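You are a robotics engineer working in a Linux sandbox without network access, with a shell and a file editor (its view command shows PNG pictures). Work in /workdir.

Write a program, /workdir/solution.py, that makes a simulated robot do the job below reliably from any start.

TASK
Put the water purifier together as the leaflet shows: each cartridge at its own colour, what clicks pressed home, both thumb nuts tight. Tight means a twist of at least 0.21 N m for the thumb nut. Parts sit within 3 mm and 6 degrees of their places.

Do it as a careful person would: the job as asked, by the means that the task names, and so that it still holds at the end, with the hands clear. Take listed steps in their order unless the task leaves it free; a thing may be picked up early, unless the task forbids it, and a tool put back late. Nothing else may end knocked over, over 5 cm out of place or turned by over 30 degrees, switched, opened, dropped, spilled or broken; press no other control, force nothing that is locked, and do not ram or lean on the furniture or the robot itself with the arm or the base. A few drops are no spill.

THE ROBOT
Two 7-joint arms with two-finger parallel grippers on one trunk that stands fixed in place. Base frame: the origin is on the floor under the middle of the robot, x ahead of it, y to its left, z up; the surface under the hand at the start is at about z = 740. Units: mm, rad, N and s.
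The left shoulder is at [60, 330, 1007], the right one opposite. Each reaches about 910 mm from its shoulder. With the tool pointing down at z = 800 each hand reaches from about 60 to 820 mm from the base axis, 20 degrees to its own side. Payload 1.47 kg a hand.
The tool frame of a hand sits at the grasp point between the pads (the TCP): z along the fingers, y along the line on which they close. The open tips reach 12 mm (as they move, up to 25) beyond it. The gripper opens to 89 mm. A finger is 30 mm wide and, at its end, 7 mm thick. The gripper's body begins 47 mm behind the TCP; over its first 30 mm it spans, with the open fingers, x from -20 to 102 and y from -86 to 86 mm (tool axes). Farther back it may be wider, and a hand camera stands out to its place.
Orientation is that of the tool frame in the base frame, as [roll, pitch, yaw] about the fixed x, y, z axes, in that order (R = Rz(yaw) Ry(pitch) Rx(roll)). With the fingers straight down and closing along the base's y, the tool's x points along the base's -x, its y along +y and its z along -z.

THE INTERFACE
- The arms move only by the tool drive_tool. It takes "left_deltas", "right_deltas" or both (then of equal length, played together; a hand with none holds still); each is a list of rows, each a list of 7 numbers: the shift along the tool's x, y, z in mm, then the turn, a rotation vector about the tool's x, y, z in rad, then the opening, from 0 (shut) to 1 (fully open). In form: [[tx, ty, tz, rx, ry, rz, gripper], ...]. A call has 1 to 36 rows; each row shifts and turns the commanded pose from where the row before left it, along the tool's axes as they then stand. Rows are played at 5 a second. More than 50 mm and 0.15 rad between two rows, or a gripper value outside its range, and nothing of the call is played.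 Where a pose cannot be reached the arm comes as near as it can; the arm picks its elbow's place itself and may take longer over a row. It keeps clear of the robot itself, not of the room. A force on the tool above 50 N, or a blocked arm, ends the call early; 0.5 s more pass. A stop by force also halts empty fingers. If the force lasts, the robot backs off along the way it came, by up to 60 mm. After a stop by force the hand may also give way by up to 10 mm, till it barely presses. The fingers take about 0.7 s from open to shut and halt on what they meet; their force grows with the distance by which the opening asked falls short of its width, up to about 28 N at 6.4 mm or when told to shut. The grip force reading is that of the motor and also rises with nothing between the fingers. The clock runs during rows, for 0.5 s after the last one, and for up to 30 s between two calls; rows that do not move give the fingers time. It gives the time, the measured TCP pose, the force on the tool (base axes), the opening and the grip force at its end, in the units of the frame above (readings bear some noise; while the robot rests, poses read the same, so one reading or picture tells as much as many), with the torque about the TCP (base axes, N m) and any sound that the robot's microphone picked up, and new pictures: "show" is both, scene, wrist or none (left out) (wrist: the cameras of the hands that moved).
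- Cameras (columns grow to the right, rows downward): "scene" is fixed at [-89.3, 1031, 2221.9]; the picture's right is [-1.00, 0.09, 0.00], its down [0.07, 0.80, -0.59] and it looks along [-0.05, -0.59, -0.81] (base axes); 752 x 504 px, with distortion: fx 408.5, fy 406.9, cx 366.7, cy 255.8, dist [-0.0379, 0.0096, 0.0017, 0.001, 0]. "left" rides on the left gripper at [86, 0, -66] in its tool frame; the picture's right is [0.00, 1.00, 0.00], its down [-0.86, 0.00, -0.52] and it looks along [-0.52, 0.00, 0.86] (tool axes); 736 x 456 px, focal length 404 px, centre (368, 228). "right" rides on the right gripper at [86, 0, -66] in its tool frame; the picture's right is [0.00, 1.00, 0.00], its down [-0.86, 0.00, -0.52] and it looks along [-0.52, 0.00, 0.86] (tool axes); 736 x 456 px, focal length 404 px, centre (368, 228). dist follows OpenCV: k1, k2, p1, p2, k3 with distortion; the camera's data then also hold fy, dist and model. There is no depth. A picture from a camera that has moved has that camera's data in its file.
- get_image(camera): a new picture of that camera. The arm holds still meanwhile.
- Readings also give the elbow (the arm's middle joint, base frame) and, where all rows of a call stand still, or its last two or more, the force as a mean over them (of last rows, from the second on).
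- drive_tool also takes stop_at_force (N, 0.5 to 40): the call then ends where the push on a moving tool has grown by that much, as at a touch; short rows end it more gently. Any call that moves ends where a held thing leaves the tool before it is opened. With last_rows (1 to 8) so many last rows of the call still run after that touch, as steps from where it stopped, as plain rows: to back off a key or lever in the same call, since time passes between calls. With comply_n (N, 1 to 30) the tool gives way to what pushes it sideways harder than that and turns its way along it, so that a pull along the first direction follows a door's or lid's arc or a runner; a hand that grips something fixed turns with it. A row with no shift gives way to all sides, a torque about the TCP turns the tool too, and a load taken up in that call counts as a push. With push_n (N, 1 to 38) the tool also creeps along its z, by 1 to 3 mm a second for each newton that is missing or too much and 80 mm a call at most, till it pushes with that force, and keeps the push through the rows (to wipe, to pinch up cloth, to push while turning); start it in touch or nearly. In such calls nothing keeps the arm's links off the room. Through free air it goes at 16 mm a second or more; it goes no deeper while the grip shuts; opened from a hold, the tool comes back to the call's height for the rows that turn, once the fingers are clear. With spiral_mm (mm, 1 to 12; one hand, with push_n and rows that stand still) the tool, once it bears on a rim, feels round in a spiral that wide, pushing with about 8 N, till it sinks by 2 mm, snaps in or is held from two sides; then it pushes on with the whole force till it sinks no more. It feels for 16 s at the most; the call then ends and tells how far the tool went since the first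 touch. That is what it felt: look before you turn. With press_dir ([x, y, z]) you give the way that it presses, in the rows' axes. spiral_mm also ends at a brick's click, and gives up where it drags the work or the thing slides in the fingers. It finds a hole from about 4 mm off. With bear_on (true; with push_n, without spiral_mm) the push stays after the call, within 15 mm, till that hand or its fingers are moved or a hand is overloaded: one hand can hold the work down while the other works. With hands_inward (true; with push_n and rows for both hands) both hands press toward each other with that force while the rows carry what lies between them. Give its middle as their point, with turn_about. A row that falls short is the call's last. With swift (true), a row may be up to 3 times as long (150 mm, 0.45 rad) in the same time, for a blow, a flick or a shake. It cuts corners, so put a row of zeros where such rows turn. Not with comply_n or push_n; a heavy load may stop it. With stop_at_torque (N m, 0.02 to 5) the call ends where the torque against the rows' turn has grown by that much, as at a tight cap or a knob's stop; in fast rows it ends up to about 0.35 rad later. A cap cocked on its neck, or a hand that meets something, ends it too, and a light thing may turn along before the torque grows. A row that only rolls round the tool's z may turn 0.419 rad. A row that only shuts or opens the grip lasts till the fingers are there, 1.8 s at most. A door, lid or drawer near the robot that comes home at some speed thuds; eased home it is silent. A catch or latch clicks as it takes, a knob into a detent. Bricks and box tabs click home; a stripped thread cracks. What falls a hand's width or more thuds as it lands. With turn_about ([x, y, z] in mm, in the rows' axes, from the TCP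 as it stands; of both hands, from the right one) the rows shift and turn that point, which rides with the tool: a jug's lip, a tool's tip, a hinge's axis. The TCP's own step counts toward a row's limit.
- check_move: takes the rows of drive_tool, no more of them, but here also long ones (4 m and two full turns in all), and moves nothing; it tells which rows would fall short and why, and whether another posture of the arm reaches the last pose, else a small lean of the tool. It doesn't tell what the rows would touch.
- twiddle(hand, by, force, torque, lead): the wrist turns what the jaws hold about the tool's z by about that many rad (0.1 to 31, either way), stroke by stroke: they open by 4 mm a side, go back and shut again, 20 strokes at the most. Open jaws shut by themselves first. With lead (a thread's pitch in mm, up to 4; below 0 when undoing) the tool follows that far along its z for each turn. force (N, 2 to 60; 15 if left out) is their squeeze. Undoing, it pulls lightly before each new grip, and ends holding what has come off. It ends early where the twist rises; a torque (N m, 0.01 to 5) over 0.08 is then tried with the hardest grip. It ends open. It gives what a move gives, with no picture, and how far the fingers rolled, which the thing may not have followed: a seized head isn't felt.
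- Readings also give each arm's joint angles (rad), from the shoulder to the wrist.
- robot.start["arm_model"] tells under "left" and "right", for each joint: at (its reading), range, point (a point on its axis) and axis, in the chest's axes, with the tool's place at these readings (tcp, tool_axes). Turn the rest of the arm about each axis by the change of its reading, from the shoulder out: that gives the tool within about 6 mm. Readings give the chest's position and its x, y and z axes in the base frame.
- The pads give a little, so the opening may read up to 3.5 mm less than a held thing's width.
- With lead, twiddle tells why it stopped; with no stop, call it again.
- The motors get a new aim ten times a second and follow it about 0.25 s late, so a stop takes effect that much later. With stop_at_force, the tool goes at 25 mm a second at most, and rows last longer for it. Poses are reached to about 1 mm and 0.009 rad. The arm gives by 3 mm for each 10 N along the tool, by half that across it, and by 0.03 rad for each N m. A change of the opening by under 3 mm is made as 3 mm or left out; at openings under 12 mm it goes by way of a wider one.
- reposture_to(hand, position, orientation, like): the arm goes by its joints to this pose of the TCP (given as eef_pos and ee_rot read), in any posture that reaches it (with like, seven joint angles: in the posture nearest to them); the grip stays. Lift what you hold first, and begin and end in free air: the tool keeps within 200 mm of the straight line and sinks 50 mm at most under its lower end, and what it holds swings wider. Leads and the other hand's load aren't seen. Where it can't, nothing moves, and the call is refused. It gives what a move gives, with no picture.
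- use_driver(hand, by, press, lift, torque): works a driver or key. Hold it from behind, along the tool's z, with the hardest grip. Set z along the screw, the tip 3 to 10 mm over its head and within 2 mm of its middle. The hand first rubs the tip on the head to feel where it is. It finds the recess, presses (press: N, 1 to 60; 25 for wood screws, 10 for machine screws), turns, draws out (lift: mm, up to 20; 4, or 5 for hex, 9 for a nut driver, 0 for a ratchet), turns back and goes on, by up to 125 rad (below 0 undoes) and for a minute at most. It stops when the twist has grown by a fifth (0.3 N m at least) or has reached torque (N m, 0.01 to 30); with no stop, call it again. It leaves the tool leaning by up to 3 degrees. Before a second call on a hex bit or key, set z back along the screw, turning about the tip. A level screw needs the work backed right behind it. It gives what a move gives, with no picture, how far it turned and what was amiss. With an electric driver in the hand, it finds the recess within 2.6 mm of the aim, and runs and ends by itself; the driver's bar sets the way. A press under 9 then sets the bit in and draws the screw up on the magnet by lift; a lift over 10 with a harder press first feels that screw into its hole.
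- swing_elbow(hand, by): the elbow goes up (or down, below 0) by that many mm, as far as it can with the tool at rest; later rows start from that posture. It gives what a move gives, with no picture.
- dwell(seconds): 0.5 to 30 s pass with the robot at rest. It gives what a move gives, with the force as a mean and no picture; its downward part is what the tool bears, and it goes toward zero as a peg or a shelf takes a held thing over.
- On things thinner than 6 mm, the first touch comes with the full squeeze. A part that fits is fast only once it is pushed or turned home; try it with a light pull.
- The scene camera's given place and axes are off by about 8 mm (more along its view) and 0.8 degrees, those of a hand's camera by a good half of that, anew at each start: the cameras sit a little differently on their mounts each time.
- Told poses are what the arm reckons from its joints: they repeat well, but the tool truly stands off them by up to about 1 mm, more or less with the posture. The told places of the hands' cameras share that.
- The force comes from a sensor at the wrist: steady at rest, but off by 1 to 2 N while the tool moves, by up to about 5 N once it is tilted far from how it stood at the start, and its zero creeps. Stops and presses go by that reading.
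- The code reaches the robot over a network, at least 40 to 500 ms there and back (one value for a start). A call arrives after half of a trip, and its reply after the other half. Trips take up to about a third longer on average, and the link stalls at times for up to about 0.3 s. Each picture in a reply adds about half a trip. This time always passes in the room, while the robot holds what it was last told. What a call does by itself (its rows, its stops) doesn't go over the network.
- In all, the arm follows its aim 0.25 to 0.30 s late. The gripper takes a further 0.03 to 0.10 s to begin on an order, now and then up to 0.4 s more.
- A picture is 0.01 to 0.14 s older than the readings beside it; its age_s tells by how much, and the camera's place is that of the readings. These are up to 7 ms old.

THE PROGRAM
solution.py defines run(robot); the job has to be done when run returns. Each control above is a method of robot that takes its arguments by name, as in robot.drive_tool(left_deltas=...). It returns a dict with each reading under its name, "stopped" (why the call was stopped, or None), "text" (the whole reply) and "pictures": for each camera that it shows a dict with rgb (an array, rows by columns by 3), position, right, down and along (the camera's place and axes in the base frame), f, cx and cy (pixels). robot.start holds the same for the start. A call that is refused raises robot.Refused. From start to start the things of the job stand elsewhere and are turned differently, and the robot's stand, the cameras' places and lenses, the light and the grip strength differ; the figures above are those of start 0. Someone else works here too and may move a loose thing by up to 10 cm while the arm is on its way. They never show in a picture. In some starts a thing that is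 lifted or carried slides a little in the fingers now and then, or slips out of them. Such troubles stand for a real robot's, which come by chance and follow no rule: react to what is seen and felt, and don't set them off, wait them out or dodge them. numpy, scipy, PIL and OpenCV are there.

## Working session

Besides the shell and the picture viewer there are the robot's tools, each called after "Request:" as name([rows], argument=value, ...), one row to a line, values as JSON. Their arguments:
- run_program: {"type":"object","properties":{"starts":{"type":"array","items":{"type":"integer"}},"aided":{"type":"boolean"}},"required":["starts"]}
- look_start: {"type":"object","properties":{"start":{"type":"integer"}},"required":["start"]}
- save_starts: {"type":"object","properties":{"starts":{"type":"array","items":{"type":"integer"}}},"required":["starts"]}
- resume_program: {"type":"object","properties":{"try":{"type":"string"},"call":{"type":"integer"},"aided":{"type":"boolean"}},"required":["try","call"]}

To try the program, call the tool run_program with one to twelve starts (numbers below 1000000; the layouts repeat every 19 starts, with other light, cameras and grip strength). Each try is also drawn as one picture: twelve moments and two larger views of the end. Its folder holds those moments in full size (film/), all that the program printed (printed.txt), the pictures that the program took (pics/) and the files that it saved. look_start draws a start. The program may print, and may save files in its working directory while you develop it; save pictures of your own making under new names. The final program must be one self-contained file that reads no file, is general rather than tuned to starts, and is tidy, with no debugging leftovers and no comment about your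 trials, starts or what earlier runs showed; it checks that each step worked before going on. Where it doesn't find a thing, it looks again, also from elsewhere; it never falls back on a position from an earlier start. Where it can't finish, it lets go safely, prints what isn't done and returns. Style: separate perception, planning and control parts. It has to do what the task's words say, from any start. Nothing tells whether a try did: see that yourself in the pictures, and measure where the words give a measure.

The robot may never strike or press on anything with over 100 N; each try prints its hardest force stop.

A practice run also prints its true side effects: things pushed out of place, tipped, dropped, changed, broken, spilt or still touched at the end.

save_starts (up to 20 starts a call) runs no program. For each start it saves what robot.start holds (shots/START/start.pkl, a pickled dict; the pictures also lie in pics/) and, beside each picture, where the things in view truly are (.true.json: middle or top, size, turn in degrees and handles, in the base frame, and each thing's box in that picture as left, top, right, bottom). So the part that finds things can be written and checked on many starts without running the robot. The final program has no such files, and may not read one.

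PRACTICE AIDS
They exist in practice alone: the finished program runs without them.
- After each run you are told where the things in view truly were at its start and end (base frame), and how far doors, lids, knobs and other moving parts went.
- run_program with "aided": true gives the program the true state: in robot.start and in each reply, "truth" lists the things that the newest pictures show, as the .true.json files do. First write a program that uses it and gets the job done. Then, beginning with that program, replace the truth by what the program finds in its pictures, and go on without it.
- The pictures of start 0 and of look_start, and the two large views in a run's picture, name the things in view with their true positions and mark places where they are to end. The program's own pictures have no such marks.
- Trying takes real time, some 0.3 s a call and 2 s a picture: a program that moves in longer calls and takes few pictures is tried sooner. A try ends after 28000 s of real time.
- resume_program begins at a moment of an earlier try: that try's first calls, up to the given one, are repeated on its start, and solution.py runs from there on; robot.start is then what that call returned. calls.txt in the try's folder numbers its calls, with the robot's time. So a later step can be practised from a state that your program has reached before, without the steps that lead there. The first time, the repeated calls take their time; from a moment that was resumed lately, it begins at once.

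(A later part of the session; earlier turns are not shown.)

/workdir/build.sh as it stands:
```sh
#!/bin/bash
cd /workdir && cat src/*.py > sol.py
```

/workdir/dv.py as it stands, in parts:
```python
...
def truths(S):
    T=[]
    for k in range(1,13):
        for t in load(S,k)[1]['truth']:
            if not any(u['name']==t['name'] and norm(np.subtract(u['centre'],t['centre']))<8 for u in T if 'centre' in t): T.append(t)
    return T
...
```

```bash
cd /workdir && cat src/c_sight.py src/d_scene.py
```

```text
# ======================================================================================
# Perception
# ======================================================================================

# Typical log(red / green) and log(blue / green) of each paint, with the base as white.
TINTS = [(WHITE, 0.0, 0.0), (BOARD, 0.17, -0.2), (BOARD, 0.25, -0.35), (TABLE, -0.08, -0.085),
         (SLATE, -0.06, 0.09), (YELLOW, 0.17, -0.85), (GREEN, -0.4, -0.35), (BLUE, -0.35, 0.35),
         (RED, 0.7, -0.1), (TEAL, -0.55, -0.02)]
TINT_GRID = np.stack(np.meshgrid(*[np.arange(-200, 200) / 100] * 2, indexing="ij"), -1)
TINT_TABLE = np.array([t[0] for t in TINTS], np.uint8)[
    np.argmin([norm(TINT_GRID - t[1:], axis=2) for t in TINTS], 0)]

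# How well a pixel's class (column) suits a surface's paint (row), given shade and gloss.
SUITS = np.eye(12, dtype=np.float32)
SUITS[WHITE, [GREY, BLACK]] = 0.8, 0.4
SUITS[BLACK, [GREY, SLATE]] = 0.5, 0.2
SUITS[SLATE, [GREY, BLACK]] = 0.6, 0.7
SUITS[SHINY, WHITE:] = 1


def classify(image, white):
    """The paint that each pixel shows."""
    level = np.log((cv2.GaussianBlur(image.astype(np.float32), (0, 0), 0.8) + 3) / np.float32(white + 3))
    index = ((level[..., ::2] - level[..., 1:2]) * 100 + 200.5).clip(0, 399).astype(int)
    paints, light = TINT_TABLE[index[..., 0], index[..., 1]], level[..., 1]
    paints[(paints == WHITE) & (light < -0.45)] = GREY
    paints[(paints == GREY) & (light < -0.85)] = BLACK
    paints[(paints <= SLATE) & (light < np.where(paints == BOARD, -1.9, -1.4))] = BLACK
    return paints


def glitter(image):
    """From 0 to 1: how restless the brightness is round each pixel, as on polished metal."""
    level = np.log(image[..., 1].astype(np.float32) + 10)
    detail = abs(level - cv2.GaussianBlur(level, (0, 0), 3))
    return (cv2.GaussianBlur(detail, (0, 0), 2) * 15 - 0.2).clip(0, 1)


class Eye:
    """What is learnt about a hand's camera: how it sits on its mount, and its white."""

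    def __init__(self):
        self.mount = np.zeros(6)
        self.white = np.array([190.0, 190.0, 190.0])


class View:
    """One picture of a hand's camera, with the hand's pose and opening."""

    def __init__(self, picture, eye, tool, width):
        self.eye, self.tool, self.width = eye, tool, width
        self.image = cv2.GaussianBlur(np.ascontiguousarray(picture["rgb"], np.uint8), (0, 0), 0.6)
        axes = np.stack([picture["right"], picture["down"], picture["along"]], 1)
        self.told = frame(picture["position"], Rotation.from_matrix(axes).as_matrix())
        self.focal, self.middle = picture["f"], np.array([picture["cx"], picture["cy"]], float)
        self.size = np.array(self.image.shape[1::-1])
        self.drift = np.zeros(6)
        self.fingers = Shape([Solid(box(*b), shows="none") for b in finger_boxes(width)])
        self.paints = classify(self.image, eye.white)

    @property
    def pose(self):
        offset = self.eye.mount + self.drift
        return self.told @ frame(offset[:3], turn(offset[3:]))

    def project(self, points, margin=0):
        """Pixels of points, and which of them lie in the picture."""
        local = place(inverse(self.pose), points)
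        pixels = self.middle + self.focal * local[..., :2] / np.maximum(local[..., 2:], 1)
        inside = ((pixels >= margin) & (pixels <= self.size - 1 - margin)).all(-1)
        return pixels, inside & (local[..., 2] > 15)

    def at_height(self, pixels, z):
        """Where the rays through pixels meet a level."""
        pose = self.pose
        rays = np.c_[(pixels - self.middle) / self.focal, np.ones(len(pixels))] @ pose[:3, :3].T
        return pose[:3, 3] + rays * ((z - pose[2, 3]) / np.minimum(rays[:, 2], -1e-3))[:, None]

    def cover(self, bodies, margin):
        """Which pixels are taken up by the fingers or by shapes at given poses."""
        mask = np.zeros(self.image.shape[:2], np.uint8)
        back = inverse(self.pose)
        for shape, pose in [*bodies, (self.fingers, self.tool)]:
            for solid in shape.solids:
                corners = place(pose, solid.corners)
                corners = corners[place(back, corners)[:, 2] > 10]
                if len(corners) > 2:
                    outline = cv2.convexHull(np.rint(self.project(corners)[0]).astype(np.int32))
                    cv2.fillConvexPoly(mask, outline, 1)
        return cv2.dilate(mask, np.ones((2 * margin + 1,) * 2, np.uint8)) > 0

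    def read(self, picture, pixels):
        index = np.clip(np.rint(pixels).astype(int), 0, self.size - 1)
        return picture[index[..., 1], index[..., 0]]


class Match:
    """The edges of a shape at a pose, matched with those of a picture within `reach` px."""

    def __init__(self, view, shape, pose, others, reach):
        camera = view.pose
        eye = camera[:3, 3]
        sight = place(inverse(pose), eye) - shape.points
        front1, front2 = (sight * shape.normals1).sum(1), (sight * shape.normals2).sum(1)
        outline = (front1 > 0) != (front2 > 0)
        crease = shape.crease & (np.minimum(front1, front2) > 0.12 * norm(sight, axis=1))
        pixels, inside = view.project(place(pose, shape.points), 4)
        index = np.flatnonzero((outline | crease) & inside)
        points = place(pose, shape.points[index])
        outward = unit(shape.normals1 + shape.normals2)[index] @ pose[:3, :3].T
        clear = ~shape.hides(pose, points + 0.4 * outward, eye, -0.1)
        for other, at in [*others, (view.fingers, view.tool)]:
            clear &= ~other.hides(at, points + 3 * unit(eye - points), eye, 1.0)
        index, self.points, outward = index[clear], points[clear], outward[clear]
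        self.index, self.pixels, self.outline = index, pixels[index], outline[index]

        local = place(inverse(camera), self.points)
        plane = np.cross(local, shape.tangents[index] @ (camera[:3, :3].T @ pose[:3, :3]).T)
        plane *= np.where((plane * (outward @ camera[:3, :3])).sum(1) < 0, -1, 1)[:, None]
        plane /= norm(plane[:, :2], axis=1, keepdims=True) + 1e-9
        self.normals = plane[:, :2]
        self.slopes = plane @ camera[:3, :3].T * view.focal / local[:, 2:]
        slant = norm(np.cross(unit(self.points - eye), shape.tangents[index] @ pose[:3, :3].T), axis=1)
        self.length = shape.length[index] * slant * view.focal / local[:, 2]
        self.paint = shape.paint[index]
        self.offsets, self.trust = self._search(view, reach)

    def _search(self, view, reach):
        if not len(self.points):
            return np.zeros(0), np.zeros(0)
        step = 0.5 if reach < 5 else 1.0
        lag, count = int(1 / step), int(reach / step)
        along = np.arange(-count - 4 * lag, count + 4 * lag + 1) * step
        line = (self.pixels[:, None] + along[:, None] * self.normals[:, None]).astype(np.float32)
        aside = (self.normals[:, None, ::-1] * [1, -1]).astype(np.float32)
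        profile = sum(cv2.remap(view.image, line + k * aside, None, cv2.INTER_LINEAR,
                                borderMode=cv2.BORDER_REPLICATE).astype(np.float32)
                      for k in (-1, 0, 1)) / 3
        worn = SUITS[self.paint[:, None], view.read(view.paints, line)].cumsum(1) / (3 * lag)
        spots = np.arange(4 * lag, len(along) - 4 * lag)
        steep = [norm(profile[:, spots + k + 1] - profile[:, spots + k - 1], axis=2) / (2 * step)
                 for k in (-1, 0, 1)]
        inner = worn[:, spots - lag] - worn[:, spots - 4 * lag]
        outer = worn[:, spots + 4 * lag - 1] - worn[:, spots + lag - 1]
        fitting = np.where(self.outline[:, None], inner - outer, np.minimum(inner, outer))
        least = np.select([self.paint < 0, self.paint == SHINY], [1.0, 0.6], 0.03)
        fitting = fitting.clip(least[:, None], 1)
        trust = fitting * (steep[1] / 8).clip(0, 1) * (steep[1] >= np.maximum(steep[0], steep[2]))
        merit = trust * steep[1] ** 0.3 * np.exp(-(along[spots] / reach) ** 2)
        best = np.arange(len(line)), merit.argmax(1)
        before, peak, after = (s[best] for s in steep)
        nudge = 0.5 * (before - after) / np.minimum(before - 2 * peak + after, -1e-3)
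        return along[spots][best[1]] + step * nudge.clip(-0.5, 0.5), trust[best]

    def agreement(self, tolerance=1.3):
        """Length of the edges that are found in place, and of all that should show (px)."""
        found = (abs(self.offsets) < tolerance) * (self.trust * 2).clip(0, 1)
        return np.array([found @ self.length, self.length.sum()])


class Guess:
    """A shape's pose to be adjusted to views, with how far it may stray along given axes."""

    def __init__(self, shape, pose, views, others, slack, axes=np.eye(3)):
        self.shape, self.pose, self.views, self.others = shape, pose.copy(), views, others
        self.anchor = pose.copy()
        self.stiffness = np.kron(np.eye(2), axes.T) / np.array(slack, float)[:, None]

    @property
    def centre(self):
        return place(self.pose, self.shape.centre)

    def strayed(self):
        return np.r_[self.centre - place(self.anchor, self.shape.centre),
                     turn_vector(self.pose[:3, :3] @ self.anchor[:3, :3].T)]

    def matches(self, reach):
        return [Match(view, self.shape, self.pose, self.others, reach) for view in self.views]

    def weigh(self):
        """Notes the share of its edges that are found, and the evidence that they give."""
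        found, due = sum((m.agreement() for m in self.matches(2.5)), np.zeros(2))
        self.agreement, self.evidence = found / (due + 10), found - 0.7 * (due - found)
        return self


DRIFT_SLACK = np.array([0.4, 0.4, 0.4, 0.002, 0.002, 0.002])
MOUNT_SLACK = np.array([3, 3, 6, 0.012, 0.012, 0.012])


def adjust(guesses, reaches, drifting=(), eyes=()):
    """Moves the guesses onto the edges in their views (robust Gauss-Newton). The drift of
    the views in `drifting` and the mounts of `eyes` are estimated along with them."""
    column = {item: slice(6 * k, 6 * k + 6) for k, item in enumerate([*guesses, *drifting, *eyes])}
    size = 6 * len(column)
    for reach in reaches:
        prior, pull = np.zeros((size, size)), np.zeros(size)
        for item, where in column.items():
            if item in guesses:
                stiffness, strayed = item.stiffness, item.strayed()
            elif item in eyes:
                stiffness, strayed = np.diag(1 / MOUNT_SLACK), item.mount
            else:
                stiffness, strayed = np.diag(1 / DRIFT_SLACK), item.drift
            prior[where, where] = stiffness.T @ stiffness
            pull[where] = -prior[where, where] @ strayed
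        rows, offsets, weights = [np.zeros((0, size))], [[]], [[]]
        for guess in guesses:
            for view, match in zip(guess.views, guess.matches(reach)):
                block, camera = np.zeros((len(match.points), size)), view.pose
                block[:, column[guess]] = np.c_[match.slopes,
                                                np.cross(match.points - guess.centre, match.slopes)]
                lever = np.cross(match.points - camera[:3, 3], match.slopes)
                for item in (view, view.eye):
                    if item in column:
                        block[:, column[item]] = -np.c_[match.slopes @ camera[:3, :3],
                                                        lever @ camera[:3, :3]]
                rows.append(block)
                offsets.append(match.offsets)
                weights.append(match.trust * np.minimum(match.length, 8) / 6)
        rows, offsets, weights = np.vstack(rows), np.concatenate(offsets), np.concatenate(weights)
        change = np.zeros(size)
        for scale in np.array([0.6, 0.4, 0.25, 0.2, 0.2]) * reach:
            weighted = rows.T * (weights / (1 + ((offsets - rows @ change) / scale) ** 2))
            change = np.linalg.solve(weighted @ rows + prior, weighted @ offsets + pull)
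        for item, where in column.items():
            if item in guesses:
                item.pose = shifted(turned(item.pose, change[where][3:], item.centre), change[where][:3])
            elif item in eyes:
                item.mount = item.mount + change[where]
            else:
                item.drift = item.drift + change[where]


FREE = (8, 8, 8, 0.3, 0.3, 0.5)
RESTING = (8, 8, 0.3, 0.004, 0.004, 0.5)
SURE = 0.5
CELL, AREA_CORNER, AREA_CELLS = 4.0, np.array([200.0, -800.0]), (225, 400)


class Part:
    """A piece of the kit: where it is (None if lost) and the views that show it there."""

    def __init__(self, kind):
        self.kind, self.pose, self.views, self.goal = kind, None, [], None

    @property
    def centre(self):
        return place(self.pose, self.kind.shape.centre)


class Scene:
    """All that is known of the things on the table."""

    def __init__(self):
        self.eyes = {side: Eye() for side in SIDES}
        self.chance = np.random.default_rng(1)
        self.base, self.board = Part(BASE), None
        self.socket_paints = []
        self.parts = [Part(kind) for kind in (*CARTRIDGES.values(), KNOB, BAR, GRID, LINK,
                                              LINK, SPOUT, NUT, NUT)]
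        self.seen, self.bare = np.zeros((2, *AREA_CELLS))
        self.furniture = np.zeros(AREA_CELLS)

    def bodies(self, *but):
        return [(part.kind.shape, part.pose) for part in (self.base, *self.parts)
                if part.pose is not None and part not in but]

    def ground(self, points):
        """The height of the board or the table under points."""
        local = place(inverse(self.board), points)
        on_board = (abs(local[..., :2]) < BOARD_SHAPE.corners.max(0)[:2]).all(-1)
        return self.board[2, 3] - np.where(on_board, 0, BOARD_THICKNESS)

    # ---- The base, which also serves to calibrate the cameras

    def find_base(self, view):
        """Looks for four discs of different colours in a row. Tells whether it found them."""
        level = TABLE_TOP + BOARD_THICKNESS
        discs = []
        for paint in CARTRIDGE_PAINTS:
            _, _, stats, middles = cv2.connectedComponentsWithStats(np.uint8(view.paints == paint))
            spots = view.at_height(middles[1:], level + PLATE_TOP)
            depth = place(inverse(view.pose), spots)[:, 2]
            areas = stats[1:, cv2.CC_STAT_AREA] * (depth / view.focal) ** 2
            discs += [(paint, spot) for spot, area in zip(spots, areas) if 120 < area < 700]
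        best = None
        for (_, first), (_, last) in itertools.permutations(discs, 2):
            if abs(norm(first - last) - (SOCKET_YS[0] - SOCKET_YS[-1])) > 15:
                continue
            along = unit(first - last)
            pose = frame((first + last) / 2 - PLATE_TOP * EZ, np.c_[np.cross(along, EZ), along, EZ])
            sockets = [place(pose, np.array([0, y, PLATE_TOP])) for y in SOCKET_YS]
            paints = [next((p for p, spot in discs if norm(spot - s) < 9), None) for s in sockets]
            if set(paints) == set(CARTRIDGE_PAINTS):
                guess = Guess(BASE.shape, pose, [view], [], (20, 20, 8, 0.01, 0.01, 0.1))
                adjust([guess], (10, 7, 5, 4, 3, 2))
                guess.weigh()
                if guess.agreement > 0.6 and (best is None or guess.agreement > best.agreement):
                    best, self.socket_paints = guess, paints
        if best is not None:
            self.base.pose = best.pose
        return best is not None

    def calibrate(self, views):
        """Fits the base and the cameras' mounts and whites to views from many sides."""
        eyes = list({view.eye: None for view in views})
        heading = np.arctan2(self.base.pose[1, 0], self.base.pose[0, 0])
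        level = frame([*self.base.pose[:2, 3], TABLE_TOP + BOARD_THICKNESS], turn(heading * EZ))
        guess = Guess(BASE.shape, level, views, [], (20, 20, 0.5, 0.0005, 0.0005, 0.1))
        adjust([guess], (16, 16, 12, 10, 7, 5, 4), eyes=eyes)
        adjust([guess], (3, 2.5, 2, 2), views, eyes)
        self.base.pose = guess.pose
        top = place(guess.pose, box((-30, 30), (-60, 0, 60), [BLOCK_TOP]))
        for eye in eyes:
            own = [view for view in views if view.eye is eye]
            eye.white = np.median(np.vstack([view.read(view.image, view.project(top)[0])[view.project(top)[1]]
                                             for view in own]), 0)
            for view in own:
                view.paints = classify(view.image, eye.white)
        return guess.weigh().agreement > 0.7

    def find_board(self, views):
        guess = Guess(BOARD_SHAPE, self.base.pose, views, self.bodies(), (60, 60, 0.01, 1e-4, 1e-4, 0.2))
        adjust([guess], (60, 40, 20, 10, 5, 3))
        self.board = guess.pose

    # ---- Furniture: whatever large thing covers the table beside the board

    def map_furniture(self, views):
        cells = AREA_CORNER + CELL * np.moveaxis(np.indices(AREA_CELLS), 0, -1)
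        points = np.dstack([cells, np.full(AREA_CELLS, self.board[2, 3] - BOARD_THICKNESS)])
        on_board = self.ground(points) > points[..., 2] + 1
        for view in views:
            pixels, inside = view.project(points)
            inside &= ~view.read(view.cover([(BOARD_SHAPE, self.board), *self.bodies()], 3), pixels)
            table = cv2.erode(np.uint8(view.paints == TABLE), np.ones((3, 3), np.uint8))
            self.seen += inside
            self.bare += inside & (view.read(table, pixels) > 0)
        covered = np.uint8((self.bare <= 0.3 * self.seen) & ~on_board)
        covered = cv2.morphologyEx(covered, cv2.MORPH_CLOSE, np.ones((5, 5), np.uint8))
        covered = cv2.morphologyEx(covered, cv2.MORPH_OPEN, np.ones((17, 17), np.uint8))
        self.furniture = CELL * (cv2.distanceTransform(covered, cv2.DIST_L2, 5)
                                 - cv2.distanceTransform(1 - covered, cv2.DIST_L2, 5)).clip(-99, 99)

    def into_furniture(self, points):
        """How far points stand within the furniture's outline; below zero beside it."""
        index = (points[..., :2] - AREA_CORNER) / CELL
        return map_coordinates(self.furniture, np.moveaxis(index, -1, 0), order=1, mode="nearest")

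    # ---- Loose parts

    def find(self, part, views, near=None, within=160):
        """Searches the views for a part, anywhere or near a point. Tells whether it is found."""
        kind, others, best = part.kind, self.bodies(part), None
        for on_base in (False, True):
            for pose in self._propose(kind, views, others, near, within, on_base):
                guess = self._best_of_kin(kind, self.refine(kind, pose, views, others))
                if guess.agreement > SURE and self.fill(kind, guess) > (0.3 if kind.paint == SHINY else 0.5):
                    best = guess if best is None or guess.evidence > best.evidence else best
                    if guess.agreement > 0.75:
                        break
            if best is not None:
                part.pose, part.views, part.agreement = best.pose, best.views, best.agreement
                return True
        part.pose, part.views = None, []
        return False

    def _best_of_kin(self, kind, guess):
        """Tries the poses in which a part would look much the same."""
        if guess.agreement < 0.3 or kind in (SPOUT, BASE):
            return guess
        if kind is BAR:
            changes = [frame(shift * EY) for shift in (-24, -12, 12, 24)]
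        elif kind in (LINK, NUT, KNOB):
            axis = EY if kind is LINK else unit(np.cross(guess.pose[2, :3], EZ) + 1e-9 * EX)
            changes = [turned(frame(), k * np.pi / 2 * axis, kind.middle) for k in (1, 2, 3)]
        else:
            changes = [turned(frame(), np.pi * EX, kind.middle)]
        rivals = [self.refine(kind, guess.pose @ change, guess.views, guess.others) for change in changes]

        def likelihood(rival):
            sunk = self.sinking(kind, rival.pose) > 3
            return rival.evidence * (1 + 0.1 * (rival.pose[2, 2] > 0.7) - 0.3 * sunk)

        return max([guess, *rivals], key=likelihood)

    def sinking(self, kind, pose):
        """How deep a part's lowest corner lies under the ground; below zero if it floats."""
        corners = place(pose, kind.shape.corners)
        return (self.ground(corners) - corners[:, 2]).max()

    def refine(self, kind, pose, views, others, reaches=(8, 6, 4, 3, 2.5, 2)):
        """Fits a pose freely, then as lying flat if that suits the pictures as well."""
        views = [view for view in views if view.project(place(pose, kind.probes))[1].mean() > 0.3]
        free = Guess(kind.shape, pose, views, others, FREE)
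        adjust([free], reaches)
        free.weigh()
        up = free.pose[2, :3]
        rests = self._rests(kind, up)
        rest = free.pose[:3, :3] @ rests[(rests @ up).argmax()]
        level = turned(free.pose, shortest_turn(rest, EZ), free.centre)
        level = shifted(level, EZ * self.sinking(kind, level))
        if norm(place(level, kind.probes) - place(free.pose, kind.probes), axis=1).max() > 7:
            return free
        flat = Guess(kind.shape, level, views, others, RESTING)
        adjust([flat], (4, 2.5, 2))
        return flat if flat.weigh().agreement > free.agreement - 0.06 else free

    @staticmethod
    def _rests(kind, up):
        """The axes of a part that may point up; of a round part's sides, the one nearest `up`."""
        if kind.turns in (0, 10):
            return np.array([rest if rest[2] else unit(up * [1, 1, 0] + 1e-9 * EX) for rest in kind.rests])
        return np.vstack([kind.rests, -kind.rests[kind.rests[:, 2] == 0]])

    @staticmethod
    def fill(kind, guess):
        """How well the pixels within a guess suit the part's paint."""
        points, values = place(guess.pose, kind.probes), [np.zeros(3)]
        for view in guess.views:
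            pixels, shown = view.project(points)
            for shape, pose in [*guess.others, (view.fingers, view.tool)]:
                shown &= ~shape.hides(pose, points, view.pose[:3, 3], 0.0)
            values.append(SUITS[kind.paint, view.read(view.paints, pixels[shown])])
        return np.concatenate(values).mean()

    def _propose(self, kind, views, others, near, within, on_base):
        """Yields rough poses at which a part fills a patch of its paint in all views."""
        maps, seeds = [], []
        explained = [body for body in others if not (on_base and body[0] is BASE.shape)]
        for view in views:
            suits = SUITS[kind.paint, view.paints]
            suits[view.cover(explained, 2)] = 0
            spots = np.argwhere(cv2.GaussianBlur(suits, (0, 0), 1.2) > 0.45)[:, ::-1]
            if kind is SPOUT:
                spots = spots[view.read(view.paints, spots) == SLATE]
                suits = np.maximum(suits, glitter(view.image) * ~view.cover(explained, 5))
            known = np.where(view.cover(others, 1), np.float32(0.2), np.float32(1))
            maps.append(np.dstack([cv2.GaussianBlur(suits, (0, 0), 1.2), np.maximum(known, suits)]))
            spots = spots[self.chance.permutation(len(spots))[:30000]]
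            spots = view.at_height(spots, TABLE_TOP + 6 + 150 * self.chance.random(len(spots)) ** 3)
            index = (spots[:, :2] - AREA_CORNER) / CELL
            spots = spots[((index > 0) & (index < AREA_CELLS)).all(1) & (self.into_furniture(spots) < 0)]
            if near is not None:
                spots = spots[norm(spots[:, :2] - near[:2], axis=1) < within]
            seeds.append(spots[:2000])
        seeds = np.vstack(seeds)

        def shown(points, weights=1.0):
            """How well groups of points (n, k, 3) suit the paint, in the views that can tell."""
            weights = np.broadcast_to(weights, points.shape[:2])
            total, weight = 0, 0.4 * weights.sum(1) + 1e-6
            for view, values in zip(views, maps):
                pixels, inside = view.project(points)
                value = (view.read(values, pixels) * (inside * weights)[..., None]).sum(1)
                total, weight = total + value[:, 0], weight + value[:, 1]
            return total / weight

        def merit(poses):
            level = np.exp(-(poses[:, 2, :3] @ kind.shell_normals.T / 0.4) ** 2)
            return shown(place(poses, kind.probes)) - 0.4 * shown(place(poses, kind.shell), level)

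        worth = shown(seeds[:, None] + 4 * np.r_[np.eye(3), -np.eye(3)])
        for _ in range(6):
            if not len(seeds) or worth.max() < 0.2:
                return
            close = norm(seeds - seeds[worth.argmax()], axis=1) < np.clip(0.6 * kind.shape.radius, 15, 50)
            value, pose = self._evolve(kind, seeds[close & (worth > 0.6 * worth.max())], merit)
            worth[close | (kind.shape.distance(place(inverse(pose), seeds)) < 8)] = -1
            if value > 0.15 and self.into_furniture(place(pose, kind.probes)).mean() < 0:
                yield pose

    def _evolve(self, kind, seeds, merit):
        """The best pose that a random search finds round the seeds, with its merit."""
        chance, count = self.chance, 900
        ups = np.array([shortest_turn(rest, EZ) for rest in self._rests(kind, EX)])
        rotations = turn(chance.uniform(0, 7, (count, 1)) * EZ) @ turn(ups[chance.integers(len(ups), size=count)])
        flat = chance.random(count) < 0.6
        rotations[~flat] = turn(chance.normal(0, 0.35, ((~flat).sum(), 3))) @ rotations[~flat]
        inner = kind.probes[chance.integers(len(kind.probes), size=count)]
        inner = (kind.shape.solids[1].centre if kind is SPOUT else inner * 0.7 + kind.middle * 0.3) - kind.shape.centre
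        centres = seeds[chance.integers(len(seeds), size=count)] - (rotations @ inner[..., None])[..., 0]
        hull = kind.shape.corners[::max(1, len(kind.shape.corners) // 40)]
        for spread_mm in (6, 5, 4, 3, 2, 1.5, 1, 0):
            poses = frame(centres - rotations @ kind.shape.centre, rotations)
            corners = place(poses, hull)
            rise = (self.ground(corners) - corners[..., 2]).max(1)
            rise = np.where(flat, rise, np.maximum(rise - 2, 0))[:, None] * EZ
            poses, centres = shifted(poses, rise), centres + rise
            values = merit(poses) + 0.02 * flat
            order = np.argsort(-values)
            if not spread_mm:
                return values[order[0]], poses[order[0]]
            pick = np.repeat(np.r_[order[flat[order]][:int(3 * spread_mm)],
                                   order[~flat[order]][:int(3 * spread_mm)]], 10)
            flat, jolt = flat[pick], chance.normal(0, spread_mm, (len(pick), 6))
            jolt[::10], jolt[flat, 3:5] = 0, 0
            centres = centres[pick] + 0.7 * jolt[:, :3]
            rotations = turn(jolt[:, 3:] / kind.shape.radius) @ rotations[pick]
```

```bash
cd /workdir && cat dv.py t3.py kin.py survey_script.py; cat sv.py
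```

```text
import time,pickle,glob,sys
from sol import *
from sv import load,old,sheet,crop
np.set_printoptions(precision=2,suppress=True,linewidth=200)
def tool_of(d,side): return frame(d[side+'_eef_pos'],Rotation.from_euler('xyz',d[side+'_ee_rot']).as_matrix())
def view_of(sd,eyes):
    side,d=sd;v=View(d['pictures'][side],eyes[side],tool_of(d,side),d[side+'_gripper_width']);v.truth=d.get('truth');v.side=side;return v
def survey(S):
    eyes={s:Eye() for s in SIDES};return eyes,[view_of(load(S,k),eyes) for k in range(1,13)]
def truths(S):
    T=[]
    for k in range(1,13):
        for t in load(S,k)[1]['truth']:
            if not any(u['name']==t['name'] and norm(np.subtract(u['centre'],t['centre']))<8 for u in T if 'centre' in t): T.append(t)
    return T
def draw(view,guesses,reach=2.5,z=2,box=None,gamma=.8):
    im=(255*(view.image/255.)**gamma).astype(np.uint8);im=cv2.resize(im,None,fx=z,fy=z,interpolation=cv2.INTER_CUBIC);P=[]
    for g in guesses:
        m=Match(view,g.shape,g.pose,g.others,reach);P.append(m.pixels)
        for p,o,t in zip(m.pixels,m.offsets,m.trust):
            cv2.circle(im,tuple(np.int32(((p+.5)*z-.5)*16)),16,(0,255,0) if abs(o)<1.3 and t>.3 else (255,0,255),-1,cv2.LINE_AA,4)
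    if box:
        P=np.vstack(P)
        if not len(P): return np.zeros((box,box,3),np.uint8)
        c=(P.min(0)+P.max(0))/2*z;h=min(int(np.ptp(P,axis=0).max()/2*z+12*z),390)
        return crop(im,int(c[0]),int(c[1]),h,box)
    return im
def calibrated(S):
    eyes,V=survey(S);T,M,Dr=pickle.load(open('/workdir/cal.pkl','rb'))[S]
    for e,m in zip(eyes.values(),M): e.mount=m
    for v,d in zip(V,Dr): v.drift=d
    for s in SIDES:
        P=place(T,box((-30,30),(-60,0,60),[30.5]));c=[]
        for v in V:
            if v.side==s:
                px,ok=v.project(P);c.append(v.read(v.image,px[ok]))
        eyes[s].white=np.median(np.vstack(c),0)
    for v in V: v.paints=classify(v.image,v.eye.white)
    return eyes,V,T
PAL=np.array([(150,90,40),(150,220,150),(255,255,255),(140,140,140),(0,0,0),(120,0,200),(240,220,0),(0,130,0),(0,0,255),(255,0,0),(0,220,220),(255,0,255)],np.uint8)
def saved(S):
    d=pickle.load(open(f'/workdir/sc/{S}.pkl','rb'));sc=Scene()
    for s,(m,w) in d['eyes'].items(): sc.eyes[s].mount,sc.eyes[s].white=m,w
    V=[view_of(load(S,k),sc.eyes) for k in range(1,13)]
    for v,x in zip(V,d['drift']): v.drift=x
    sc.base.pose,sc.board,sc.socket_paints=d['base'],d['board'],d['paints'];sc.map_furniture(V)
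    for p,x in zip(sc.parts,d['parts']): p.pose=x
    return sc,V
from dv import *
NAMES={'yellow cartridge':'sediment','green cartridge':'carbon','blue cartridge':'membrane','red cartridge':'mineral','thumb nut':'nut'}
def scene_of(S,verbose=True):
    sc=Scene();V=[view_of(load(S,k),sc.eyes) for k in range(1,13)]
    t=time.time();ok=sc.find_base(V[0]);ok2=sc.calibrate(V);sc.find_board(V);sc.map_furniture(V)
    tr=truths(S);bar=[t for t in tr if t['name']=='clamp bar'][0]['centre'];o=np.array([bar[0]-110,bar[1],749])
    line=f'{S} {ok and ok2} {sc.board[:2,3]-o[:2]} '
    for p in sc.parts:
        f=sc.find(p,V)
        if not f: line+=f'\n   LOST {p.kind.name}';continue
        T=min([t for t in tr if NAMES.get(p.kind.name,p.kind.name) in t['name']],key=lambda t:norm(t['centre']-p.centre))
        e=p.centre-T['centre'];tilt=np.degrees(np.arccos(p.pose[2,2].clip(-1,1)))
        if norm(e)>2.5 or abs(tilt-T['tilt'])>4 or p.agreement<.6: line+=f"\n   {p.kind.name} err {e} tilt {tilt:.0f}/{T['tilt']} agree {p.agreement:.2f}"
    if verbose: print(line,'t',round(time.time()-t,1),flush=True)
    return sc,V
if __name__=='__main__':
    import os;os.makedirs('sc',exist_ok=True)
    for S in map(int,sys.argv[1:]):
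        sc,V=scene_of(S)
        pickle.dump(dict(base=sc.base.pose,board=sc.board,paints=sc.socket_paints,eyes={s:(e.mount,e.white) for s,e in sc.eyes.items()},drift=[v.drift for v in V],furniture=sc.furniture,parts=[p.pose for p in sc.parts]),open(f'sc/{S}.pkl','wb'))
import numpy as np
from scipy.spatial.transform import Rotation as Rot
def skew(a): return np.array([[0,-a[2],a[1]],[a[2],0,-a[0]],[-a[1],a[0],0.]])
class Kin:
    def __init__(s,start,side):
        m=start['arm_model'][side];C=np.array(start['chest axes']).T;c=np.array(start['chest position'])
        s.at=np.array(m['at']);s.lo,s.hi=np.array(m['range']).T
        s.pt=np.array(m['point'])@C.T+c;a=np.array(m['axis'])@C.T;s.ax=a/np.linalg.norm(a,axis=1)[:,None]
        s.tcp=C@m['tcp']+c;s.R0=Rot.from_matrix(C@np.array(m['tool_axes']).T).as_matrix()
        s.K=np.array([skew(a) for a in s.ax]);s.sg=np.sign(s.ax[0,2])
    def fk(s,q):
        n=len(q);R=np.tile(np.eye(3),(n,1,1));t=np.zeros((n,3));P=np.empty((n,7,3));A=P.copy()
        for j in range(7):
            P[:,j]=R@s.pt[j]+t;A[:,j]=R@s.ax[j];d=(q[:,j]-s.at[j])[:,None,None]
            R=R@(np.eye(3)+np.sin(d)*s.K[j]+(1-np.cos(d))*(s.K[j]@s.K[j]));t=P[:,j]-R@s.pt[j]
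        return R@s.tcp+t,R@s.R0,P,A
    def solve(s,q,p,R,n=30,pull=0.,W=np.ones(7)):
        q=q.copy()
        for i in range(n):
            pc,Rc,P,A=s.fk(q)
            e=np.c_[(p-pc)/300,Rot.from_matrix(R@Rc.transpose(0,2,1)).as_rotvec()]
            J=np.concatenate([np.cross(A,pc[:,None]-P)/300,A],2).transpose(0,2,1)
            z=np.zeros_like(q);z[:,2]=-pull*q[:,2]*(i<n-4)
            Jw=J*W
            d=z+(Jw.transpose(0,2,1)@np.linalg.solve(Jw@J.transpose(0,2,1)+1e-3*np.eye(6),e[...,None]-J@z[...,None]))[...,0]
            d*=np.minimum(1,.4/(abs(d).max(1)+1e-9))[:,None]
            q=np.clip(q+d,s.lo+.03,s.hi-.03)
        return q,np.linalg.norm(e,axis=1)*300
    def posture(s,p,R):
        p=np.atleast_2d(p).astype(float);R=R.reshape(-1,3,3)
        w=p-250*R[:,:,2]-s.pt[0];az=np.arctan2(w[:,1],w[:,0]);yaw=np.arctan2(-R[:,0,1]-R[:,1,0],R[:,1,1]-R[:,0,0])
        q=np.tile([0,.5,0,1.5,0,1.2,0],(len(p),1));q[:,0]=az*s.sg;q[:,6]=(-s.sg*(yaw-az))%(2*np.pi)-np.pi
        return s.solve(q,p,R,pull=.3)
import sys; sys.path.insert(0,'/workdir')
from devlib import *
VIEWS=[(None,None,0,0,390),(-36,0,-80,-15,300),(-36,30,90,35,300),(40,290,0,-5,360),(-180,250,0,5,360),(-20,330,-70,25,330)]
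def pose(b,s,v):
    dx,dy,dyaw,tau,d=v
    t=np.array([630,s*60,749.]) if dx is None else np.array([b[0]+36.5+dx,b[1]+s*dy,749.])
    R=ori(180+s*dyaw,tau-31.2)
    return t-R@np.array([-.518,0,.855])*d-R@np.array([86,0,-66.]),R
def run(robot):
    L,R=hands(robot);L.model=R.model=robot.start
    sys.stdout=open('log.txt','w')
    b,_=find(robot.start,'clamp bar');b=b-[146.5,0,0]
    canon(R,[280,-450,1080],ori(180,0))
    for H,s in((L,1),(R,-1)):
        for v in VIEWS:
            p,o=pose(b,s,v)
            try: canon(H,p,o)
            except robot.Refused as e: print('REFUSED',v,e);continue
            H.hold(1,show='wrist')
        canon(H,[280,s*450,1080],ori(180,0))
import pickle,sys,numpy as np,cv2
def load(S,k): return pickle.load(open(f'/workdir/data/{S}/k{k:03d}.pkl','rb'))
def sheet(ims,cols,scale=1,name='v/a.png'):
    ims=[cv2.resize(i,None,fx=scale,fy=scale,interpolation=cv2.INTER_AREA) if scale!=1 else i for i in ims]
    h=max(i.shape[0] for i in ims);w=max(i.shape[1] for i in ims)
    rows=-(-len(ims)//cols);o=np.zeros((rows*h,cols*w,3),np.uint8)
    for n,i in enumerate(ims): o[n//cols*h:n//cols*h+i.shape[0],n%cols*w:n%cols*w+i.shape[1]]=i
    cv2.imwrite('/workdir/'+name,o[...,::-1])
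if __name__=='__main__':
    S=int(sys.argv[1]);ims=[]
    for k in range(1,13):
        side,d=load(S,k);ims.append(np.array(d['pictures'][side]['rgb'],np.uint8))
    sheet(ims,3,.72)
import glob
def old(r,k): return pickle.load(open(glob.glob(f'/workdir/runs/{r}_*/k{k:03d}.pkl')[0],'rb'))
def crop(im,cx,cy,h,size=380):
    im=np.pad(im,((400,400),(400,400),(0,0)));return cv2.resize(im[cy-h+400:cy+h+400,cx-h+400:cx+h+400],(size,size),interpolation=cv2.INTER_CUBIC)
```

```bash
cd /workdir && ./build.sh; export OMP_NUM_THREADS=1; (python t3.py 19 20 21 22 23 > o1.txt 2>&1 &) ; python t3.py 24 25 26 27 28 > o2.txt 2>&1; sleep 5; cat o1.txt o2.txt; cat devlib.py | head -80
```

```text
19 True [9.24 0.15] 
   link err [-1.55 -0.06  0.3 ] tilt 97/0 agree 0.76
   LOST spout t 29.0
20 True [9.51 0.85]  t 18.8
21 True [10.08  0.07] 
   link err [-0.88  0.11  1.22] tilt 95/0 agree 0.75
   link err [ 0.01 -2.69 -6.97] tilt 84/0 agree 0.76
   LOST spout t 42.2
22 True [9.57 0.78] 
   bar err [ 55.95 -28.45  59.73] tilt 22/0 agree 0.60
   grid err [-0.05  0.26 -3.42] tilt 11/11 agree 0.82 t 24.7
24 True [9.34 0.51] 
   LOST spout t 20.6
25 True [9.87 0.32] 
   knob err [ 0.18  0.44 -0.16] tilt 180/0 agree 0.76
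   bar err [ 41.22 -29.75  85.59] tilt 17/0 agree 0.59
   link err [-0.1   0.55 -0.18] tilt 180/0 agree 0.66 t 22.3
26 True [9.94 0.64] 
   grid err [233.55   3.63  10.47] tilt 94/0 agree 0.60
   link err [-250.33    4.99    0.21] tilt 180/0 agree 0.51
   LOST spout t 25.6
27 True [9.75 1.39] 
   link err [-1.27  1.01  0.79] tilt 97/0 agree 0.71 t 16.9
28 True [9.05 0.69] 
   thumb nut err [ 0.55 -1.03  1.45] tilt 4/0 agree 0.77 t 25.8
import numpy as np, time
from scipy.spatial.transform import Rotation as Rot, Slerp
def rpy(a): return Rot.from_euler('xyz',a).as_matrix()
def Rz(a): return Rot.from_rotvec([0,0,a]).as_matrix()
def Ry(a): return Rot.from_rotvec([0,a,0]).as_matrix()
def Rx(a): return Rot.from_rotvec([a,0,0]).as_matrix()
DOWN=np.diag([-1.,1,-1])
D=np.radians
def ori(yaw=0,pitch=0): 
    "pitch>0: fingers lean forward (away from the camera side)"
    return Rz(D(yaw))@Ry(-D(pitch))@DOWN
import pickle
NK=[0]
def keep(d,side):
    NK[0]+=1
    pickle.dump((side,d),open('k%03d.pkl'%NK[0],'wb'))
class Arm:
    def __init__(s,robot,side):
        s.r=robot;s.side=side;s.last=robot.start;s.g=min(1,robot.start[side+'_gripper_width']/89)
        s.sync()
    def sync(s):
        s.p,s.R=s.pose()
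    def pose(s):
        return np.array(s.last[s.side+'_eef_pos'],float),rpy(s.last[s.side+'_ee_rot'])
    def rows(s,p0,R0,p,R,g,step=45,astep=0.14):
        rv=Rot.from_matrix(R0.T@R).as_rotvec()
        n=int(max(1,np.ceil(np.linalg.norm(p-p0)/step),np.ceil(np.linalg.norm(rv)/astep)))
        out=[];Rk=R0
        for k in range(n):
            out.append([*map(float,Rk.T@(p-p0)/n),*map(float,rv/n),float(g)])
            Rk=Rk@Rot.from_rotvec(rv/n).as_matrix()
        return out
    def go(s,p=None,R=None,g=None,step=45,astep=0.14,still=0,**kw):
        p=s.p if p is None else np.array(p,float);R=s.R if R is None else R
        if g is not None: s.g=g
        rows=s.rows(s.p,s.R,p,R,s.g,step,astep)+[[0,0,0,0,0,0,s.g]]*still
        for i in range(0,len(rows),36):
            k=dict(kw)
            if i+36<len(rows): k.pop('show',None)
            s.last=s.r.drive_tool(**{s.side+'_deltas':rows[i:i+36]},**k)
            if s.last['stopped']: break
        s.p,s.R=p,R
        pm,Rm=s.pose()
        print(s.side,'go',np.round(p,1),'err',np.round(pm-p,1),np.round(Rot.from_matrix(Rm@R.T).as_rotvec(),3),'F',s.last[s.side+'_contact_force'],'w',s.last[s.side+'_gripper_width'],s.last['stopped'],'t',s.last['t'],'q',s.last[s.side+'_joint angles'])
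        if s.last['stopped']: print(s.last['text'])
        if s.last['stopped'] or np.linalg.norm(pm-p)>5: s.sync()
        if s.last.get('pictures'): keep(s.last,s.side)
        return s.last
    def cam_at(s,c,R,**kw):
        return s.go(np.array(c)-R@np.array([86,0,-66.]),R,**kw)
    def look(s,target,dist,R,**kw):
        a=R@np.array([-.518,0,.855])
        return s.cam_at(np.array(target)-a*dist,R,show='wrist',**kw)
def truth(d,name):
    return [t for t in d['truth'] if t['name']==name]
SKIP=('left_','right_','chest','t:','pictures')
def brief(d,side,tag=''):
    extra=[l for l in d['text'].split('\n') if not l.startswith(SKIP) and 'joints allow' not in l]
    print(tag,'t',d['t'],'p',d[side+'_eef_pos'],d[side+'_ee_rot'],'F',d[side+'_contact_force'],'T',d[side+'_wrist_torque'],'w',d[side+'_gripper_width'],d[side+'_grip_force'],extra)
class Hand(Arm):
    def go(s,p=None,R=None,g=None,step=45,astep=0.14,still=0,tag='',**kw):
        s.sync()
        p=s.p if p is None else np.array(p,float);R=s.R if R is None else R
        if g is not None: s.g=g
        rows=s.rows(s.p,s.R,p,R,s.g,step,astep)+[[0,0,0,0,0,0,s.g]]*still
        return s.play(rows,tag or 'go%s'%np.round(p,1),**kw)
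    def play(s,rows,tag='',**kw):
        for i in range(0,len(rows),36):
            s.last=s.r.drive_tool(**{s.side+'_deltas':rows[i:i+36]},**kw)
            if s.last['stopped']: break
        s.sync();brief(s.last,s.side,tag)
        if s.last.get('pictures'): keep(s.last,s.side)
        return s.last
    def fine(s,p,R=None,n=2,**kw):
        R=s.R if R is None else R
        for i in range(n): s.go(p,R,still=1,**(kw if i==n-1 else {}))
    def grip(s,w,**kw):
        s.g=w/89;return s.play([[0,0,0,0,0,0,s.g]],'grip',**kw)
    def up(s,dz,**kw): s.sync();return s.go(s.p+[0,0,dz],**kw)
    def hold(s,n=3,**kw): return s.play([[0,0,0,0,0,0,s.g]]*n,'hold',**kw)
```

View /workdir/start0/pics/000_scene.png

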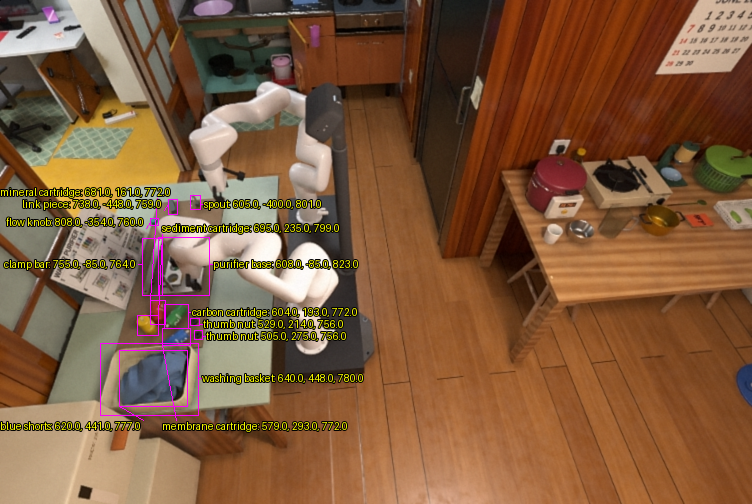

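```bash
cd /workdir && cat o1.txt | tail -3; python sv.py 21; python - <<'E'
from dv import *
for S in (21,26):
  print(S)
  for t in truths(S): print('  ',t['name'],t.get('centre'),t.get('tilt'),t.get('turn'))
E
```

```text
22 True [9.57 0.78] 
   bar err [ 55.95 -28.45  59.73] tilt 22/0 agree 0.60
   grid err [-0.05  0.26 -3.42] tilt 11/11 agree 0.82 t 24.7
21
   clamp bar [755.0, -85.0, 764.0] 0 None
   drip grid [488.0, -404.0, 759.0] 0 None
   sediment cartridge [682.0, 258.0, 772.0] 90 None
   carbon cartridge [558.0, 152.0, 772.0] 90 None
   membrane cartridge [546.0, 268.0, 772.0] 90 None
   mineral cartridge [636.0, 141.0, 772.0] 90 None
   link piece [647.0, -426.0, 759.0] 0 None
   link piece [742.0, -358.0, 759.0] 0 None
   thumb nut [497.0, 208.0, 756.0] 0 None
   thumb nut [478.0, 266.0, 752.0] 44 None
   spout [605.0, -400.0, 801.0] 4 None
   flow knob [818.0, -357.0, 760.0] 0 None
   purifier base [608.0, -85.0, 823.0] 0 None
   brown purifier board [655.0, -85.0, 751.0] 0 None
   purifier leaflet [928.0, -85.0, 873.0] 0 None
   blue shorts [620.0, 441.0, 777.0] None None
   washing basket [640.0, 448.0, 780.0] 0 None
26
   clamp bar [755.0, -85.0, 764.0] 0 None
   drip grid [493.0, -328.0, 759.0] 0 None
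   sediment cartridge [695.0, 235.0, 799.0] 0 None
   carbon cartridge [553.0, 172.0, 772.0] 90 None
   membrane cartridge [603.0, 306.0, 772.0] 90 None
   mineral cartridge [631.0, 232.0, 772.0] 90 None
   link piece [730.0, -325.0, 759.0] 0 None
   link piece [778.0, -419.0, 759.0] 0 None
   thumb nut [389.0, 163.0, 747.0] 0 None
   thumb nut [363.0, 272.0, 747.0] 0 None
   spout [605.0, -400.0, 800.0] 4 None
   flow knob [706.0, -485.0, 760.0] 0 None
   purifier base [608.0, -85.0, 823.0] 0 None
   brown purifier board [655.0, -85.0, 751.0] 0 None
   purifier leaflet [928.0, -85.0, 873.0] 0 None
   blue shorts [620.0, 441.0, 777.0] None None
   washing basket [640.0, 448.0, 780.0] 0 None
```

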